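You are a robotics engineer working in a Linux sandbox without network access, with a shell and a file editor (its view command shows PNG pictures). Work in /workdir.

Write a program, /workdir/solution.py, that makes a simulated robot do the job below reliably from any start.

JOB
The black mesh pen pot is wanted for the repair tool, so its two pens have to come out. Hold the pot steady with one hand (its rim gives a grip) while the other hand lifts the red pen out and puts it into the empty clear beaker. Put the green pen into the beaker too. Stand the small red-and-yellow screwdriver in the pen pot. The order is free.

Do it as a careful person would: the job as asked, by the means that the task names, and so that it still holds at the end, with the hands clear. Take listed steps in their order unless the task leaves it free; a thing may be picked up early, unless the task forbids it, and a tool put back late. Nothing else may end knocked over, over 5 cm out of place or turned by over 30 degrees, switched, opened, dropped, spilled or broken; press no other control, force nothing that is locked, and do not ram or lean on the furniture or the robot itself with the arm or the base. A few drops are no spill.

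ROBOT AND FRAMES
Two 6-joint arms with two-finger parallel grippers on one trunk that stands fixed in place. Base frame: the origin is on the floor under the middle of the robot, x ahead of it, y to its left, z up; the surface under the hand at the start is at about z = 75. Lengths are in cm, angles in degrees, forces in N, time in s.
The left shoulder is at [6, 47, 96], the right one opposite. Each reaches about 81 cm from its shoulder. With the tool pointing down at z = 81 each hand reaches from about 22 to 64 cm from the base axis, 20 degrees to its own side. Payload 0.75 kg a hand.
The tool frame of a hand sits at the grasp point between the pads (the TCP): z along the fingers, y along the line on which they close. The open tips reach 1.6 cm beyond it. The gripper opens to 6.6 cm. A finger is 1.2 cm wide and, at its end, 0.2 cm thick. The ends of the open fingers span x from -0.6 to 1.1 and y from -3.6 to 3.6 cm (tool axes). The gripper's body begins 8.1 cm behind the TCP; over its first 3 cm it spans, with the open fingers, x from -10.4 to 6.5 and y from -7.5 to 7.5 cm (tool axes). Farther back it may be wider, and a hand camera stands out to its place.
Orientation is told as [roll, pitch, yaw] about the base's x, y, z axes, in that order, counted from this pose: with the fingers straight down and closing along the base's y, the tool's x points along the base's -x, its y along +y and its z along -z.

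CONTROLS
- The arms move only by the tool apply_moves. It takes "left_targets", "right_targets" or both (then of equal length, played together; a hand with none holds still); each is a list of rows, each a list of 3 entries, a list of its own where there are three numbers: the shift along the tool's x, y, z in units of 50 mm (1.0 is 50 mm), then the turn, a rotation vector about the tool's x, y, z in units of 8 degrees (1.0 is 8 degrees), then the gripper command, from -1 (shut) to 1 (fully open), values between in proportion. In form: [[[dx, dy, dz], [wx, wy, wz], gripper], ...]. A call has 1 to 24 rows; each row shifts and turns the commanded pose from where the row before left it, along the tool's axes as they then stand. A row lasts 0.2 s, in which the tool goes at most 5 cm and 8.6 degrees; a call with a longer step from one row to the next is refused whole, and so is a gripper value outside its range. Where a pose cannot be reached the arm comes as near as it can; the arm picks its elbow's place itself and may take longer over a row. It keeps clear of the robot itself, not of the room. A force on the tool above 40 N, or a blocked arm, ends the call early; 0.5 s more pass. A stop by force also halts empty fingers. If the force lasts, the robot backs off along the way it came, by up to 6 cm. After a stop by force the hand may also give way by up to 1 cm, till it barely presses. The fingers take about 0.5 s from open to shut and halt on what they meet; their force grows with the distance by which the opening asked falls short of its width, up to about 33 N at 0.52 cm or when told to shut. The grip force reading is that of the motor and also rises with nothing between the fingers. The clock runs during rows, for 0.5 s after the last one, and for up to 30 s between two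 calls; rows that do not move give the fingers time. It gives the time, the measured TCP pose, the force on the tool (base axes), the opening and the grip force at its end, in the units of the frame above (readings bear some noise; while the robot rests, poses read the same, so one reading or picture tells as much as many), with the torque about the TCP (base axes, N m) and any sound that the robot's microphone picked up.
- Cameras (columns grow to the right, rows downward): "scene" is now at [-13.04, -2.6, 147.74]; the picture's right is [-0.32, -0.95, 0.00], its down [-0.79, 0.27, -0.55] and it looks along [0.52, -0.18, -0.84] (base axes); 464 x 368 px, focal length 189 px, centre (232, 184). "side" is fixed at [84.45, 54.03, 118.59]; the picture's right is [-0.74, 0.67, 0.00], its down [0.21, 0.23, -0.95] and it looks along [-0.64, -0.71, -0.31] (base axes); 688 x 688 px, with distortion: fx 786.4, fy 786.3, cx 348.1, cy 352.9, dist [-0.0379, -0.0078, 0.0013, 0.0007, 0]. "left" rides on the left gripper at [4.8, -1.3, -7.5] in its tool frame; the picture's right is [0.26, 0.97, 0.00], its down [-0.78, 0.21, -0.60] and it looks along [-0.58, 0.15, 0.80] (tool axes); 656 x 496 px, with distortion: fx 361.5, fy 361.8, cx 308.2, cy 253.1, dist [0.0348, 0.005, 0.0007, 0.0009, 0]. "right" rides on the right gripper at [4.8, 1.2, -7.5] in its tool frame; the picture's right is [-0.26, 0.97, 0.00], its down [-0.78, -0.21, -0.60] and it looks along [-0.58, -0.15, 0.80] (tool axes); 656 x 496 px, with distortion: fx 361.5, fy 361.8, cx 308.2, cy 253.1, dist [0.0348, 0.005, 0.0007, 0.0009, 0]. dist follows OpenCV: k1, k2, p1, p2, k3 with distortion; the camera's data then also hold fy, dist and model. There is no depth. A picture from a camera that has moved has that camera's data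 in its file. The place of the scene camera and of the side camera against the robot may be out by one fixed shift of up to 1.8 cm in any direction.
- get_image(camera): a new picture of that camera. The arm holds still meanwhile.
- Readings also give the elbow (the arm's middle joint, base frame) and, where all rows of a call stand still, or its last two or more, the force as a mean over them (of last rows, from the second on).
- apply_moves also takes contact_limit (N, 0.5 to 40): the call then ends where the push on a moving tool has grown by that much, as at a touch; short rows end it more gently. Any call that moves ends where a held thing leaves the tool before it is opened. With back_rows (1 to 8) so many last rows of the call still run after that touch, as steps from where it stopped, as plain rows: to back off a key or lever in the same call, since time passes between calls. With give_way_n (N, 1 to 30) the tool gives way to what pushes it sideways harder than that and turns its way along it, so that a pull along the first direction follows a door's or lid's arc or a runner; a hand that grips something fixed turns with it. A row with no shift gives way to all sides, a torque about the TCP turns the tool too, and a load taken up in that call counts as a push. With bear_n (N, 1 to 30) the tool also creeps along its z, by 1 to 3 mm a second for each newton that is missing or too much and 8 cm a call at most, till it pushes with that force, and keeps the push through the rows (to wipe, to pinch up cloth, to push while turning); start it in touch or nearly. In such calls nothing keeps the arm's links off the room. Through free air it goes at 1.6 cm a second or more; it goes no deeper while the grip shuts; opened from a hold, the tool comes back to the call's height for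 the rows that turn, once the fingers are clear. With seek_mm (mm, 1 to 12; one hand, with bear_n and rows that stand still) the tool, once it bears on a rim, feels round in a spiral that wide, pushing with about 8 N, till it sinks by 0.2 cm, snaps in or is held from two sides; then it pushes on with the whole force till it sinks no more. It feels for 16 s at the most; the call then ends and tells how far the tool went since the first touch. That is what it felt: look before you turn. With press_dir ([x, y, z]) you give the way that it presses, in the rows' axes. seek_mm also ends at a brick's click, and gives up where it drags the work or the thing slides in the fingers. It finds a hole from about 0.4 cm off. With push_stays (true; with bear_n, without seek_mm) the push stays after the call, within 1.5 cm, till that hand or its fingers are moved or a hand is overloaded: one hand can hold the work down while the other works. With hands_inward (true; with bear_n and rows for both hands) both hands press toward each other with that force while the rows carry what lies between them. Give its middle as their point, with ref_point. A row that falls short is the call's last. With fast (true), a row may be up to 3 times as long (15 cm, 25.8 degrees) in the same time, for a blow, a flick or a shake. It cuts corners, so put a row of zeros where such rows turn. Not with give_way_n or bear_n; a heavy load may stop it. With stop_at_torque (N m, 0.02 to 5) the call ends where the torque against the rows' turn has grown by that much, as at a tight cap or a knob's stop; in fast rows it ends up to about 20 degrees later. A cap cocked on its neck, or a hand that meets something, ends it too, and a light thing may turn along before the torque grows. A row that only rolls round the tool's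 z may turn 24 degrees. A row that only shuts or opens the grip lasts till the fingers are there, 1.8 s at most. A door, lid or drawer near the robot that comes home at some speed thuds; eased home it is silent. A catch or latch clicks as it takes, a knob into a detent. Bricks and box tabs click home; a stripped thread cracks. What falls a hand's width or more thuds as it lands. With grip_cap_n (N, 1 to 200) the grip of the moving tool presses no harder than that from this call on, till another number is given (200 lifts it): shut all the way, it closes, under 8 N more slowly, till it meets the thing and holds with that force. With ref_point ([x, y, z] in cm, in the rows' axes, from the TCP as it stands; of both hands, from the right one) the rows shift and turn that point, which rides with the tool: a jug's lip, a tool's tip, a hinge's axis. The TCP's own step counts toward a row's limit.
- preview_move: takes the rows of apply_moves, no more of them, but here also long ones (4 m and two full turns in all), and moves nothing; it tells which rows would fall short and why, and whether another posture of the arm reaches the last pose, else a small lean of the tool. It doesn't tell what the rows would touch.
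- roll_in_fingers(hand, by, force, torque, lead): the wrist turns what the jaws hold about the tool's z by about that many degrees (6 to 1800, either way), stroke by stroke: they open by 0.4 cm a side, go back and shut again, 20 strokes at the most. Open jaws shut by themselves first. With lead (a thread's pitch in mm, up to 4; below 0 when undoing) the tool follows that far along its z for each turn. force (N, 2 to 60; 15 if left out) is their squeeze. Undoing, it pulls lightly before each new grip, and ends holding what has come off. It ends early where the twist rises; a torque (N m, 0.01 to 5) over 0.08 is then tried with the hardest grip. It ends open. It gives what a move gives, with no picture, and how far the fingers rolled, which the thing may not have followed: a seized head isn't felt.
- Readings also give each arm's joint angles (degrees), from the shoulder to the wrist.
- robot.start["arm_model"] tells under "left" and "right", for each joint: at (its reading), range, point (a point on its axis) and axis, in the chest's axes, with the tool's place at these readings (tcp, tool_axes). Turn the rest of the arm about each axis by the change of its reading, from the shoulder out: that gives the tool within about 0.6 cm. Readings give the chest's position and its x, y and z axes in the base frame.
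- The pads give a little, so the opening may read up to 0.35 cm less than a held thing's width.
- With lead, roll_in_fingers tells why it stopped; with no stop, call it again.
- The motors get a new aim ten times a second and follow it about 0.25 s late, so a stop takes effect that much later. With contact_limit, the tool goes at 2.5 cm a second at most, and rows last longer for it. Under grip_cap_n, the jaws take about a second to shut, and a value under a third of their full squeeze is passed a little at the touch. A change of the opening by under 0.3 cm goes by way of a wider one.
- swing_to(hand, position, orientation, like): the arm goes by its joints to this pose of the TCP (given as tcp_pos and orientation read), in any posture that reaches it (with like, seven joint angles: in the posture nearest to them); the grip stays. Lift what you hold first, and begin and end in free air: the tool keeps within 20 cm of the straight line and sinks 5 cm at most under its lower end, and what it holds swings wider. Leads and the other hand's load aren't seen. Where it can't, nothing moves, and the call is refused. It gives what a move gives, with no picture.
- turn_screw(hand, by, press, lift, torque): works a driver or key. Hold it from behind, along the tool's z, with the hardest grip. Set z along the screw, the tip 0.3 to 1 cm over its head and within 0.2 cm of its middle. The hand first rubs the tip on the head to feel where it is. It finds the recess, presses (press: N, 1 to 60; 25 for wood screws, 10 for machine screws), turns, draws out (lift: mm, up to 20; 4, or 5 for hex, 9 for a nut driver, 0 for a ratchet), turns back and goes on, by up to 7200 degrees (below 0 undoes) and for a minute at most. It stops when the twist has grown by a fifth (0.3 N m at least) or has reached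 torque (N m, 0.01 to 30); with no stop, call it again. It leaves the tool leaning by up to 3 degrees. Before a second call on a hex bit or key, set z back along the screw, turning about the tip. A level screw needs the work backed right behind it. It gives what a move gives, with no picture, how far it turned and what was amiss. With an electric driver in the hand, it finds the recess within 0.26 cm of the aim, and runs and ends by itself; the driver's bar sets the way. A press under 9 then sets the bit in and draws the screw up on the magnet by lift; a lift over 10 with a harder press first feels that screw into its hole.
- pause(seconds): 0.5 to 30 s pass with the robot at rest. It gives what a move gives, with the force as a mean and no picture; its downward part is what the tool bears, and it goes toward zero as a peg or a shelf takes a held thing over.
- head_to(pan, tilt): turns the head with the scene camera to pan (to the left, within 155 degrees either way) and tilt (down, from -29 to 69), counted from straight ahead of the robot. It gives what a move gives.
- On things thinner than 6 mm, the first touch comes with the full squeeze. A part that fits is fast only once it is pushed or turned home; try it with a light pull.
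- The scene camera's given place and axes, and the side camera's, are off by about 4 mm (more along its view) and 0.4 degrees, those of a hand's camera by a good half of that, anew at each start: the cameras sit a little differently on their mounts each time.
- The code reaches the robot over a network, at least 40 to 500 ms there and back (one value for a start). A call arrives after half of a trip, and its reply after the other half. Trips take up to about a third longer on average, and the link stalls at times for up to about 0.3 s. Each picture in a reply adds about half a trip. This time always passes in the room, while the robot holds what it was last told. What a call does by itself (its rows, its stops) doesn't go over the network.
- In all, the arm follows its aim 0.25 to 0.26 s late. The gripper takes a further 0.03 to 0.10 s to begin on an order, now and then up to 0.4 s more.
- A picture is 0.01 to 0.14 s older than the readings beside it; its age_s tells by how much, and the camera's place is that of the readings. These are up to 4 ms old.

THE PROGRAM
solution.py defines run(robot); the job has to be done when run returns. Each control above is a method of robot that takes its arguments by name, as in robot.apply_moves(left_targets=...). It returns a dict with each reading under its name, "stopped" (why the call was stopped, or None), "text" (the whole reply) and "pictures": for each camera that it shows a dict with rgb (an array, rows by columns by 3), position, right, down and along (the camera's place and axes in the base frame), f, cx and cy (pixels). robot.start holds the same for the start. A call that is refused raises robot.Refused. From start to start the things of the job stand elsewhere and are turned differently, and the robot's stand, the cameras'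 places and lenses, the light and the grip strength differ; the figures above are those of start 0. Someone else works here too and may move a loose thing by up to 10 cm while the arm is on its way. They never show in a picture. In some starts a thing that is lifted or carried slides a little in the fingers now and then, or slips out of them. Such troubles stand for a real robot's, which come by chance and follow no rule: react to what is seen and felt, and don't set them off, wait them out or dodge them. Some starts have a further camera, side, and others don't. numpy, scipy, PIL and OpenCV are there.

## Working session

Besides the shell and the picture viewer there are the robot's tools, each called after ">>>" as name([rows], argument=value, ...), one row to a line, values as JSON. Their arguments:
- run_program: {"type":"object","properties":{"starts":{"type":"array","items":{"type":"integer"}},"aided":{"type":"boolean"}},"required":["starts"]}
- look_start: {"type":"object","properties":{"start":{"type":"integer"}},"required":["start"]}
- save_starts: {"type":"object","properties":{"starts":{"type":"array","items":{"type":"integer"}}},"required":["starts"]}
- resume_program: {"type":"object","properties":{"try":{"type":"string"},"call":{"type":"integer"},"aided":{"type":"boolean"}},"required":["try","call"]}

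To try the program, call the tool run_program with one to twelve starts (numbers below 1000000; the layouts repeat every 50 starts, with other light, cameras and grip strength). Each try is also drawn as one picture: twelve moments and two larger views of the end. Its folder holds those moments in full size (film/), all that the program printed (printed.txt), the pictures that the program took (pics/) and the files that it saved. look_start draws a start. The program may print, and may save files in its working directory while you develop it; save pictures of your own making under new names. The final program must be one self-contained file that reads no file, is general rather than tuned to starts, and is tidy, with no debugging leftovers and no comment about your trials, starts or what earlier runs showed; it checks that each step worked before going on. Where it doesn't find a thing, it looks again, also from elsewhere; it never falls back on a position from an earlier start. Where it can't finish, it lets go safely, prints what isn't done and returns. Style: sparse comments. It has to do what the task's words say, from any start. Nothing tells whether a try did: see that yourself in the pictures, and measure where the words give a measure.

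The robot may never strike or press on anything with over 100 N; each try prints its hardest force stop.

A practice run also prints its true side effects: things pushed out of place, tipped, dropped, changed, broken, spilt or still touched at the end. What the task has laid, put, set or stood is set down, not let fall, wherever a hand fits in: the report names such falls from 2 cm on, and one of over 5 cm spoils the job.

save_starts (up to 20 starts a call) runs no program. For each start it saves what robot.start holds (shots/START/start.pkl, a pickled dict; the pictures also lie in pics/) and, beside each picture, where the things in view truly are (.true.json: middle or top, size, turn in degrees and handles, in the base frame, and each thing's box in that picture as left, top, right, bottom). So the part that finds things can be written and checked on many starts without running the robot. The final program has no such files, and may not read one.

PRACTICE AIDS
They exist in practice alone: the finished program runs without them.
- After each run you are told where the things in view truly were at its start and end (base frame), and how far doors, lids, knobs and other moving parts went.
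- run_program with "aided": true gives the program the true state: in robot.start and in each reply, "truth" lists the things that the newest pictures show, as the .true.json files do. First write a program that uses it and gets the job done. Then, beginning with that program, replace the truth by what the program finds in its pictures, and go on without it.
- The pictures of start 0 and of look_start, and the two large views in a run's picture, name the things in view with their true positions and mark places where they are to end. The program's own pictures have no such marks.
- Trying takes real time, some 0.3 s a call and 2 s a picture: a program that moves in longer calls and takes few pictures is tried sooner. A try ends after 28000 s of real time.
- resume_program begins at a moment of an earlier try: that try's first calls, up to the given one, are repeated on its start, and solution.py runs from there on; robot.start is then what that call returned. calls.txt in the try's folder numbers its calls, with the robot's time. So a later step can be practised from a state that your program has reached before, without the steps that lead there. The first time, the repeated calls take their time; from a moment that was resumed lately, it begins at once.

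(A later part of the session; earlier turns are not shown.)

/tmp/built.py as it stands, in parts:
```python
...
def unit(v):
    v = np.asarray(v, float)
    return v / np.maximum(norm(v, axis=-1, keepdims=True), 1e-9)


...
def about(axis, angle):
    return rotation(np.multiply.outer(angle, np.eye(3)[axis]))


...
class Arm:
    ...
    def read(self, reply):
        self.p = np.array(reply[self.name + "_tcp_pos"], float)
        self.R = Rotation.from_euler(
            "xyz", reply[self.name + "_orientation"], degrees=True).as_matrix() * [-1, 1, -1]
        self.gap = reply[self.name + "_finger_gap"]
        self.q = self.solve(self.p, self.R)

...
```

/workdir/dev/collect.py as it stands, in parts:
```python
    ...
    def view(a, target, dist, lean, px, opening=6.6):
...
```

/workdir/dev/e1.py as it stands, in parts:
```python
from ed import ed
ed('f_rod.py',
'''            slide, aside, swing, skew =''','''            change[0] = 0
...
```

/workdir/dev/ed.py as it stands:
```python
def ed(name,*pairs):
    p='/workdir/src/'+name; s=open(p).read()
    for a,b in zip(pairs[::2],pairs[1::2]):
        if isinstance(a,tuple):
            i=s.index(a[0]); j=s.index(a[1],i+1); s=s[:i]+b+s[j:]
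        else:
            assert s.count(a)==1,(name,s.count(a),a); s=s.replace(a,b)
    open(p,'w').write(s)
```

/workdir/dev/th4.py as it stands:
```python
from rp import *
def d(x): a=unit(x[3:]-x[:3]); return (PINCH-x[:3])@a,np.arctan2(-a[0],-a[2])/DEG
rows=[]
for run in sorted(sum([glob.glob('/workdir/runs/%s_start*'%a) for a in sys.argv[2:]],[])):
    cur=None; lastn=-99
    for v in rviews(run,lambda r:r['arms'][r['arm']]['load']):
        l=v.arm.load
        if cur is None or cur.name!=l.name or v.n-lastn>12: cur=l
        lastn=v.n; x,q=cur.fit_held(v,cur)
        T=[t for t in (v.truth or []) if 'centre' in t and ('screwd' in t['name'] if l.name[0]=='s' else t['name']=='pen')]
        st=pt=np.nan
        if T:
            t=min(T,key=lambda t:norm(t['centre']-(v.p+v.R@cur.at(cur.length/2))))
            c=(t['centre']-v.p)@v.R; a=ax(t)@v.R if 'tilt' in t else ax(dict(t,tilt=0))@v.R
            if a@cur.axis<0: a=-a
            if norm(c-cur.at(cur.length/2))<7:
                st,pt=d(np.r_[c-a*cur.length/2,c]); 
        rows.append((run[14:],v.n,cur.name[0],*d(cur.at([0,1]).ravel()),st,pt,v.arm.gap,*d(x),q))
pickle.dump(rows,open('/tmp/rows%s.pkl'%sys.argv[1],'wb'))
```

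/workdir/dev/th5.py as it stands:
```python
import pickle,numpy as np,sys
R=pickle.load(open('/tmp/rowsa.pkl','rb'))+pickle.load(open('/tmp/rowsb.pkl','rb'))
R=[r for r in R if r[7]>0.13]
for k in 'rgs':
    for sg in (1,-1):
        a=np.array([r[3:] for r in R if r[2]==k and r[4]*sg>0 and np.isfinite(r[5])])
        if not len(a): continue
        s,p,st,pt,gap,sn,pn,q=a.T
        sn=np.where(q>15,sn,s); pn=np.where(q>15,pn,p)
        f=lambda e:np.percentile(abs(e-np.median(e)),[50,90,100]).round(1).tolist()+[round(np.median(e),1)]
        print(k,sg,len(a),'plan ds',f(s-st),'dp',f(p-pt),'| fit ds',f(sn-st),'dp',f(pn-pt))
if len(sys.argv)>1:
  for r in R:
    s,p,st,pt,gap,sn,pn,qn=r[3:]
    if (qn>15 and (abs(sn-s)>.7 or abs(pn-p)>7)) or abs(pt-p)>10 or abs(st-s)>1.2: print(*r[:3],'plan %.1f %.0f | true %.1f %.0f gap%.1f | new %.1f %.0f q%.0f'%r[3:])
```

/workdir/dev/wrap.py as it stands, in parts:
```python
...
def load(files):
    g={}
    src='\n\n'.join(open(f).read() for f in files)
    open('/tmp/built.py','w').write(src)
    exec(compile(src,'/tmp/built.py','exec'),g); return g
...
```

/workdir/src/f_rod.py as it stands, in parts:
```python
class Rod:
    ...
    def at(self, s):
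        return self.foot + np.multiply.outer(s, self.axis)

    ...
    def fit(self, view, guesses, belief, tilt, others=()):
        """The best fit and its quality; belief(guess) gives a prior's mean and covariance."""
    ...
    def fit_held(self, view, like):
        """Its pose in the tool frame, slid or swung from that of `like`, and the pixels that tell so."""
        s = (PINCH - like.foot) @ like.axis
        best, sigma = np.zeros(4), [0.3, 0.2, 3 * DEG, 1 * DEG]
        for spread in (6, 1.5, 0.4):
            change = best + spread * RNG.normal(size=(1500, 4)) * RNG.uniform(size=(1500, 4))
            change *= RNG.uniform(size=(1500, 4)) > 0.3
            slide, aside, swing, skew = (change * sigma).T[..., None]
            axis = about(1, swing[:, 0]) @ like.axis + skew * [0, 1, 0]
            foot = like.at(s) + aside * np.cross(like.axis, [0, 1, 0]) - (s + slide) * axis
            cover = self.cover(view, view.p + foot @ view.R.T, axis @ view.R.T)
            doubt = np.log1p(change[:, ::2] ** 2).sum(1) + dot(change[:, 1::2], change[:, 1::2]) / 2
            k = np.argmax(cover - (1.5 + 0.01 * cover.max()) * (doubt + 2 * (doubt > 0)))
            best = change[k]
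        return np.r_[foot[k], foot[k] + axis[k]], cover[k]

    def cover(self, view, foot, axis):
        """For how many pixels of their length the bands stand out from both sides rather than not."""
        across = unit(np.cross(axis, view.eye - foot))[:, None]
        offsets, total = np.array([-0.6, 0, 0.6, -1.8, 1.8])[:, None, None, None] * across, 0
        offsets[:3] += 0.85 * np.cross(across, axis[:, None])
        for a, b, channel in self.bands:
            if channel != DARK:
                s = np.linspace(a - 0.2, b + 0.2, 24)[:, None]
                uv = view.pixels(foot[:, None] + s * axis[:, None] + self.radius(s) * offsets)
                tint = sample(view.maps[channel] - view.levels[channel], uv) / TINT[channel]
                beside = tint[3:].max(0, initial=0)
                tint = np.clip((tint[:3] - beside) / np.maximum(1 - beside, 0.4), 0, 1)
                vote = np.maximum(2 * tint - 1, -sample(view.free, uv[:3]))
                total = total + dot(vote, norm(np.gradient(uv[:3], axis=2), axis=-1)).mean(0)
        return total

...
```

```bash
cd /workdir/dev; python - <<'E'
s=open('th4.py').read()
s=s.replace("a=ax(t)@v.R if 'tilt' in t else ax(dict(t,tilt=0))@v.R","a=max([ax(dict(t,tilt=t.get('tilt',0)*k))@v.R for k in(1,-1)],key=lambda a:abs(a@unit(PINCH-c)))")
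open('th4.py','w').write(s)
E
(python th4.py a 022 023 021 & python th4.py b 024 025; wait); python th5.py v | sed 's/np.float64//g'
```

```text
r 1 65 plan ds [0.3, 0.6, 1.2, (-0.2)] dp [2.5, 11.1, 18.8, (-0.6)] | fit ds [0.2, 0.6, 1.6, (-0.1)] dp [3.4, 11.3, 16.0, (-0.9)]
r -1 51 plan ds [0.4, 0.9, 1.4, (-0.2)] dp [3.8, 14.5, 26.7, (-3.4)] | fit ds [0.4, 0.9, 1.4, (-0.2)] dp [3.8, 15.1, 25.8, (-4.1)]
g 1 75 plan ds [0.2, 0.6, 2.3, (-0.3)] dp [4.1, 11.8, 36.6, (1.5)] | fit ds [0.3, 0.8, 2.2, (-0.3)] dp [3.3, 12.5, 38.1, (0.0)]
g -1 53 plan ds [0.4, 1.0, 1.3, (-0.1)] dp [5.7, 20.4, 30.4, (-5.2)] | fit ds [0.4, 1.1, 1.3, (-0.1)] dp [5.6, 20.5, 31.2, (-4.4)]
s 1 54 plan ds [0.3, 0.8, 1.2, (-0.6)] dp [2.2, 7.7, 54.8, (-0.9)] | fit ds [0.3, 0.5, 1.3, (-0.5)] dp [2.7, 11.1, 56.3, (0.2)]
s -1 46 plan ds [0.2, 0.7, 1.1, (-0.1)] dp [1.3, 4.0, 8.9, (1.2)] | fit ds [0.3, 0.7, 1.2, (-0.2)] dp [1.3, 3.8, 8.6, (1.0)]
021_start13 170 r plan 12.4 27 | true 12.1 12 gap0.8 | new 16.6 27 q0
021_start13 171 g plan 12.4 27 | true 12.0 12 gap0.8 | new 12.0 25 q106
021_start13 174 g plan 12.4 27 | true 12.0 38 gap0.8 | new 12.3 19 q102
021_start13 209 r plan 12.2 25 | true 11.8 10 gap0.8 | new 12.2 25 q90
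021_start13 213 r plan 12.2 25 | true 12.1 35 gap0.8 | new 12.2 24 q89
021_start22 71 g plan 12.8 -80 | true 12.7 -68 gap0.8 | new 12.8 -78 q89
021_start22 163 r plan 12.6 -68 | true 12.6 -37 gap0.8 | new 12.7 -63 q32
021_start22 265 s plan 9.5 72 | true 10.1 101 gap1.1 | new 9.7 73 q256
021_start22 268 s plan 9.5 72 | true 9.7 57 gap1.1 | new 9.7 72 q255
021_start22 270 s plan 9.5 72 | true 9.7 62 gap1.1 | new 9.7 72 q251
021_start28 54 r plan 12.3 -79 | true 12.5 -67 gap0.8 | new 12.3 -78 q25
021_start28 131 g plan 12.6 -71 | true 11.7 -45 gap0.7 | new 12.4 -70 q32
021_start28 133 g plan 12.6 -71 | true 12.1 -59 gap0.7 | new 12.4 -71 q29
021_start28 172 s plan 9.7 -68 | true 10.9 -70 gap1.1 | new 9.7 -69 q130
021_start38 50 r plan 12.1 -66 | true 12.3 -62 gap0.8 | new 12.1 -73 q55
021_start38 53 r plan 12.1 -66 | true 12.3 -48 gap0.8 | new 12.1 -75 q62
021_start38 148 g plan 12.2 44 | true 12.4 30 gap0.7 | new 12.2 44 q68
021_start7 85 r plan 12.1 15 | true 13.0 16 gap0.8 | new 11.4 24 q89
021_start7 87 r plan 12.1 15 | true 12.8 30 gap0.7 | new 12.1 13 q70
023_start0 57 r plan 11.8 8 | true 12.8 7 gap0.8 | new 12.4 1 q46
023_start1 169 g plan 11.9 -67 | true 11.1 -33 gap0.8 | new 11.9 -67 q38
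023_start1 212 s plan 9.5 68 | true 10.7 68 gap1.1 | new 9.7 67 q247
023_start1 214 s plan 9.5 68 | true 11.0 71 gap1.1 | new 9.7 67 q246
023_start23 64 g plan 12.1 -64 | true 11.4 -48 gap0.8 | new 12.1 -64 q30
023_start23 66 g plan 12.1 -64 | true 11.1 -53 gap0.8 | new 12.1 -64 q29
023_start23 68 g plan 12.1 -64 | true 11.2 -47 gap0.8 | new 12.1 -64 q30
023_start33 84 g plan 12.2 -61 | true 12.6 -34 gap0.6 | new 12.2 -61 q0
023_start35 48 g plan 12.1 21 | true 12.6 11 gap0.8 | new 12.6 9 q80
023_start35 49 g plan 12.1 21 | true 12.6 11 gap0.8 | new 12.4 11 q81
023_start35 54 g plan 12.1 21 | true 12.6 11 gap0.8 | new 12.7 10 q83
023_start35 56 g plan 12.1 21 | true 12.7 9 gap0.8 | new 12.4 11 q81
023_start35 58 g plan 12.1 21 | true 12.6 15 gap0.8 | new 12.3 10 q79
023_start36 75 r plan 12.1 -45 | true 11.6 -27 gap0.8 | new 12.1 -45 q0
023_start36 111 g plan 12.3 -56 | true 11.6 -45 gap0.8 | new 12.5 -51 q2
023_start38 53 g plan 12.3 -66 | true 12.3 -55 gap0.8 | new 12.3 -65 q37
023_start39 53 r plan 12.1 21 | true 11.9 40 gap0.8 | new 12.1 24 q91
023_start39 55 r plan 12.1 21 | true 11.9 41 gap0.8 | new 11.8 33 q92
023_start39 96 g plan 12.3 21 | true 10.4 -17 gap0.8 | new 12.3 21 q106
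024_start17 63 g plan 11.9 19 | true 12.8 21 gap0.8 | new 12.7 20 q105
024_start17 67 g plan 11.9 19 | true 12.2 18 gap0.8 | new 12.7 19 q105
024_start17 69 g plan 11.9 19 | true 12.1 21 gap0.8 | new 12.8 18 q96
024_start17 71 g plan 11.9 19 | true 12.1 21 gap0.8 | new 12.8 19 q99
024_start17 108 r plan 12.2 14 | true 13.1 17 gap0.7 | new 13.1 15 q93
024_start17 113 r plan 12.2 14 | true 12.5 10 gap0.7 | new 12.9 14 q92
024_start17 193 s plan 9.3 70 | true 8.6 126 gap1.2 | new 9.4 70 q276
024_start17 195 s plan 9.3 70 | true 10.6 56 gap1.2 | new 9.5 70 q275
024_start17 197 s plan 9.3 70 | true 11.0 65 gap1.2 | new 9.5 70 q272
024_start20 74 r plan 12.1 17 | true 12.1 30 gap0.8 | new 12.1 16 q75
024_start25 55 g plan 12.2 26 | true 11.9 21 gap0.8 | new 11.2 39 q119
024_start25 58 g plan 12.2 26 | true 12.1 6 gap0.8 | new 12.1 26 q112
024_start25 70 g plan 12.2 26 | true 12.4 7 gap0.8 | new 11.9 27 q114
024_start25 188 s plan 9.6 66 | true 10.1 65 gap1.1 | new 9.7 82 q275
024_start32 90 r plan 12.4 -53 | true 11.8 -31 gap0.8 | new 12.4 -52 q14
024_start34 49 g plan 12.4 -51 | true 12.5 -29 gap0.4 | new 12.4 -51 q0
024_start34 51 g plan 12.4 -51 | true 12.8 -40 gap0.4 | new 12.4 -51 q0
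024_start37 149 s plan 9.4 65 | true 9.8 67 gap1.1 | new 9.1 56 q270
024_start72 83 g plan 12.2 -83 | true 13.6 -85 gap0.8 | new 12.2 -81 q103
024_start72 84 g plan 12.2 -83 | true 13.6 -85 gap0.8 | new 12.2 -82 q103
024_start72 87 g plan 12.2 -83 | true 12.3 -50 gap0.8 | new 12.2 -83 q54
024_start72 89 g plan 12.2 -83 | true 13.6 -77 gap0.8 | new 12.3 -81 q100
024_start72 91 g plan 12.2 -83 | true 13.6 -74 gap0.8 | new 12.3 -81 q100
024_start88 52 g plan 12.3 -86 | true 11.6 -54 gap0.8 | new 12.3 -84 q110
024_start88 54 g plan 12.3 -86 | true 12.6 -73 gap0.8 | new 12.3 -86 q117
024_start88 148 s plan 9.4 67 | true 10.8 68 gap1.1 | new 9.8 67 q261
025_start122 49 g plan 12.4 -88 | true 12.3 -72 gap0.6 | new 12.4 -88 q110
025_start15 80 g plan 12.1 16 | true 12.5 -2 gap0.8 | new 12.2 4 q57
025_start15 82 g plan 12.1 16 | true 12.4 4 gap0.8 | new 12.1 4 q66
025_start15 85 g plan 12.1 16 | true 12.4 6 gap0.8 | new 12.1 4 q64
025_start73 61 g plan 12.2 -73 | true 11.6 -37 gap0.7 | new 12.2 -73 q26
025_start73 63 g plan 12.2 -73 | true 11.5 -53 gap0.7 | new 12.7 -73 q49
025_start73 65 g plan 12.2 -73 | true 11.5 -53 gap0.7 | new 12.7 -73 q48
025_start73 67 g plan 12.2 -73 | true 11.5 -53 gap0.7 | new 12.3 -73 q48
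025_start73 119 r plan 12.4 -61 | true 11.9 -40 gap0.6 | new 12.5 -61 q32
025_start78 65 r plan 12.3 -80 | true 11.1 -51 gap0.8 | new 12.3 -80 q91
025_start78 119 g plan 12.1 14 | true 12.0 9 gap0.8 | new 12.2 21 q89
025_start78 128 g plan 12.1 14 | true 12.1 -3 gap0.8 | new 12.8 16 q86
025_start78 133 g plan 12.1 14 | true 12.7 22 gap0.8 | new 13.0 15 q89
025_start8 55 r plan 12.1 18 | true 12.4 30 gap0.7 | new 12.1 17 q83
025_start8 57 r plan 12.1 18 | true 12.4 30 gap0.7 | new 12.1 17 q84
025_start84 67 g plan 12.2 -49 | true 12.0 -28 gap0.6 | new 12.2 -49 q0
025_start84 116 r plan 12.3 -49 | true 11.7 -30 gap0.8 | new 12.3 -49 q6
025_start9 61 r plan 12.1 15 | true 12.1 8 gap0.8 | new 13.0 7 q46
```

```bash
cd /workdir/dev; python - <<'E'
from ed import ed
ed('f_rod.py',('        best, sigma = np.zeros(4), [0.3','    def cover('),'''        sigma, fits = [0.3, 0.2, 3 * DEG, 1 * DEG], []
        for spreads in ((1.5, 0.4), (6, 1.5, 0.4)):
            best = np.zeros(4)
            for spread in spreads:
                change = best + spread * RNG.normal(size=(1000, 4)) * RNG.uniform(size=(1000, 4))
                change[:2] = np.zeros(4), best
                slide, aside, swing, skew = (change * sigma).T[..., None]
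                axis = about(1, swing[:, 0]) @ like.axis + skew * [0, 1, 0]
                foot = like.at(s) + aside * np.cross(like.axis, [0, 1, 0]) - (s + slide) * axis
                cover = self.cover(view, view.p + foot @ view.R.T, axis @ view.R.T)
                doubt = np.sum(np.log1p(change[:, ::2] ** 2) + change[:, 1::2] ** 2 / 2, axis=1)
                score = cover - (1.5 + 0.01 * abs(cover)) * (doubt + 2 * (doubt > 0))
                k = np.argmax(score)
                best = change[k]
            fits.append((score[k], np.r_[foot[k], foot[k] + axis[k]], cover[k]))
        return max(fits, key=lambda fit: fit[0])[1:]

''')
E
sed -n '/def fit_held/,/def cover/p' ../src/f_rod.py
cat > th5.py <<'E'
import pickle,numpy as np,sys
R=pickle.load(open('/tmp/rowsa.pkl','rb'))+pickle.load(open('/tmp/rowsb.pkl','rb'))
R=[r for r in R if r[7]>0.13]
for r in R:
    s,p,st,pt,gap,sn,pn,qn=r[3:]
    if (qn>15 and (abs(sn-s)>.7 or abs(pn-p)>6)): print(*r[:3],'plan %.1f %.0f | true %.1f %.0f gap%.1f | new %.1f %.0f q%.0f'%r[3:])
E
(python th4.py a 022 023 021 & python th4.py b 024 025; wait); python th5.py
```

```text
    def fit_held(self, view, like):
        """Its pose in the tool frame, slid or swung from that of `like`, and the pixels that tell so."""
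        s = (PINCH - like.foot) @ like.axis
        sigma, fits = [0.3, 0.2, 3 * DEG, 1 * DEG], []
        for spreads in ((1.5, 0.4), (6, 1.5, 0.4)):
            best = np.zeros(4)
            for spread in spreads:
                change = best + spread * RNG.normal(size=(1000, 4)) * RNG.uniform(size=(1000, 4))
                change[:2] = np.zeros(4), best
                slide, aside, swing, skew = (change * sigma).T[..., None]
                axis = about(1, swing[:, 0]) @ like.axis + skew * [0, 1, 0]
                foot = like.at(s) + aside * np.cross(like.axis, [0, 1, 0]) - (s + slide) * axis
                cover = self.cover(view, view.p + foot @ view.R.T, axis @ view.R.T)
                doubt = np.sum(np.log1p(change[:, ::2] ** 2) + change[:, 1::2] ** 2 / 2, axis=1)
                score = cover - (1.5 + 0.01 * abs(cover)) * (doubt + 2 * (doubt > 0))
                k = np.argmax(score)
                best = change[k]
            fits.append((score[k], np.r_[foot[k], foot[k] + axis[k]], cover[k]))
        return max(fits, key=lambda fit: fit[0])[1:]

    def cover(self, view, foot, axis):
021_start13 174 g plan 12.4 27 | true 12.0 38 gap0.8 | new 12.3 21 q102
021_start13 176 g plan 12.4 27 | true 12.3 34 gap0.8 | new 12.4 20 q102
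021_start38 53 r plan 12.1 -66 | true 12.3 -48 gap0.8 | new 12.0 -73 q61
021_start7 48 g plan 12.1 10 | true 12.9 9 gap0.8 | new 11.8 21 q88
021_start7 49 g plan 12.1 10 | true 12.8 9 gap0.8 | new 11.9 17 q87
021_start7 83 r plan 12.1 15 | true 12.7 14 gap0.7 | new 11.6 21 q100
021_start7 85 r plan 12.1 15 | true 13.0 16 gap0.8 | new 11.3 22 q90
022_start13 182 s plan 9.4 67 | true 9.6 65 gap1.1 | new 9.2 74 q264
023_start0 54 r plan 11.8 8 | true 12.5 12 gap0.8 | new 12.5 3 q59
023_start0 55 r plan 11.8 8 | true 12.4 12 gap0.8 | new 12.1 2 q59
023_start0 57 r plan 11.8 8 | true 12.8 7 gap0.8 | new 13.7 -1 q42
023_start0 59 r plan 11.8 8 | true 12.5 13 gap0.8 | new 12.6 2 q53
023_start0 61 r plan 11.8 8 | true 12.5 13 gap0.8 | new 13.0 1 q48
023_start35 48 g plan 12.1 21 | true 12.6 11 gap0.8 | new 13.3 7 q70
023_start35 49 g plan 12.1 21 | true 12.6 11 gap0.8 | new 13.2 8 q74
023_start35 54 g plan 12.1 21 | true 12.6 11 gap0.8 | new 12.5 10 q82
023_start35 56 g plan 12.1 21 | true 12.7 9 gap0.8 | new 12.1 11 q80
023_start35 58 g plan 12.1 21 | true 12.6 15 gap0.8 | new 12.4 10 q80
024_start17 67 g plan 11.9 19 | true 12.2 18 gap0.8 | new 13.0 20 q104
024_start17 69 g plan 11.9 19 | true 12.1 21 gap0.8 | new 13.0 18 q98
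024_start17 71 g plan 11.9 19 | true 12.1 21 gap0.8 | new 12.8 20 q99
024_start17 108 r plan 12.2 14 | true 13.1 17 gap0.7 | new 13.0 15 q93
024_start17 111 r plan 12.2 14 | true 12.4 14 gap0.7 | new 13.1 14 q91
024_start17 113 r plan 12.2 14 | true 12.5 10 gap0.7 | new 13.2 13 q89
024_start17 115 r plan 12.2 14 | true 12.5 10 gap0.7 | new 13.4 14 q87
024_start25 70 g plan 12.2 26 | true 12.4 7 gap0.8 | new 11.4 32 q115
024_start37 149 s plan 9.4 65 | true 9.8 67 gap1.1 | new 9.1 57 q270
025_start15 49 r plan 12.1 23 | true 12.0 26 gap0.8 | new 11.7 30 q89
025_start15 80 g plan 12.1 16 | true 12.5 -2 gap0.8 | new 12.1 3 q57
025_start15 82 g plan 12.1 16 | true 12.4 4 gap0.8 | new 12.2 4 q65
025_start15 85 g plan 12.1 16 | true 12.4 6 gap0.8 | new 12.1 4 q64
025_start8 131 s plan 9.6 66 | true 10.4 67 gap1.1 | new 9.7 78 q276
025_start9 61 r plan 12.1 15 | true 12.1 8 gap0.8 | new 12.6 8 q45
```

>>> run_program(starts=[84], aided=true)

```text
start 84: the program ran to its end; ended at 512 s after 224 calls; force stops 0; side effects: none; picture: runs/026_start84/film.png
truly, at the start (base frame, cm): pen pot middle [27.6, -3.0, 79.9], turned 6.0 degrees; pen middle [28.4, -3.8, 81.4], turned 6.0 degrees; beaker top [25.8, 7.6, 75.4], turned -157.0 degrees; pen middle [28.2, -2.0, 81.4], turned 3.0 degrees; red screwdriver middle [53.1, -7.2, 75.7], turned -151.0 degrees; pen pot top [27.6, -3.0, 75.4], turned 6.0 degrees; lab beaker middle [26.0, 7.7, 79.7], turned -157.0 degrees; thumb stick middle [42.6, 3.0, 78.2], turned to -0.0 degrees (shut 0.0, open 20.0); thumb stick middle [48.7, 6.1, 78.3], turned to -0.0 degrees (shut 0.0, open 20.0); ribbon cable middle [45.4, 0.7, 77.7], turned to 0.1 degrees (shut 0.0, open 50.0); opened gamepad middle [46.6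, 3.3, 76.6], turned -90.0 degrees; ribbon loop middle [47.1, -0.3, 78.1], turned to -0.0 degrees (shut 0.0, open 50.0); worn battery pack middle [41.8, 0.6, 75.3], turned -34.0 degrees; flex tail middle [52.3, 2.6, 78.4], turned to -0.0 degrees (shut 0.0, open 50.0); flex contact pad middle [49.6, -2.7, 78.3], turned to 1.5 degrees (shut 0.0, open 50.0); key board middle [50.6, 0.9, 77.2], turned -90.0 degrees
truly, at the end (base frame, cm): pen pot middle [27.9, -2.4, 79.9], turned 6.0 degrees; pen middle [24.7, 7.1, 81.5], turned -111.0 degrees; beaker top [25.8, 7.6, 75.4], turned -157.0 degrees; pen middle [26.9, 7.1, 81.8], turned -10.0 degrees; red screwdriver middle [28.2, -3.0, 79.9], turned 138.0 degrees; pen pot top [27.9, -2.4, 75.4], turned 6.0 degrees; iron's power key middle [42.8, 46.6, 77.2], slid to -0.0 (shut 0.0, open 0.2); cordless soldering iron middle [42.8, 46.7, 76.2], turned -90.0 degrees; green circuit board middle [49.2, 41.0, 75.6], turned -90.0 degrees; soldering tray middle [46.5, 46.0, 75.7], turned -90.0 degrees; red circuit board middle [41.5, -52.0, 75.3], turned -90.0 degrees; tweezer leg middle [42.8, -16.1, 75.5], turned to -0.0 degrees (shut 0.0, open 4.0); pair of tweezers middle [43.2, -14.9, 75.5], turned -134.0 degrees; test key middle [58.7, -42.4, 76.8], slid to -0.0 (shut 0.0, open 0.2); inner frame middle [49.3, -14.3, 75.7], turned -123.0 degrees; blue circuit board middle [58.5, 44.0, 75.3], turned -90.0 degrees
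truly, parts that move: thumb stick turns from 0 (shut) to 20 (open) degrees: -0 at the start, -0 to -0 on the way, -0 at the end; thumb stick turns from 0 (shut) to 20 (open) degrees: -0 at the start, -0 to -0 on the way, -0 at the end; ribbon cable turns from 0 (shut) to 50 (open) degrees: 0.1 at the start, 0.1 to 0.1 on the way, 0.1 at the end; ribbon loop turns from 0 (shut) to 50 (open) degrees: -0 at the start, -0 to -0 on the way, -0 at the end; flex tail turns from 0 (shut) to 50 (open) degrees: -0 at the start, -0 to -0 on the way, -0 at the end; flex contact pad turns from 0 (shut) to 50 (open) degrees: 1.5 at the start, 1.5 to 1.5 on the way, 1.5 at the end; tweezer leg turns from 0 (shut) to 4 (open) degrees: -0 at the start, -0 to -0 on the way, -0 at the end; iron's power key slides from 0 (shut) to 2 (open) mm: -0 at the start, -0 to -0 on the way, -0 at the end
49 Setback: the fingers missed the green pen.
84 Setback: the red pen came along with the green pen.
224 Done: both pens are in the beaker and the screwdriver stands in the pen pot.
```

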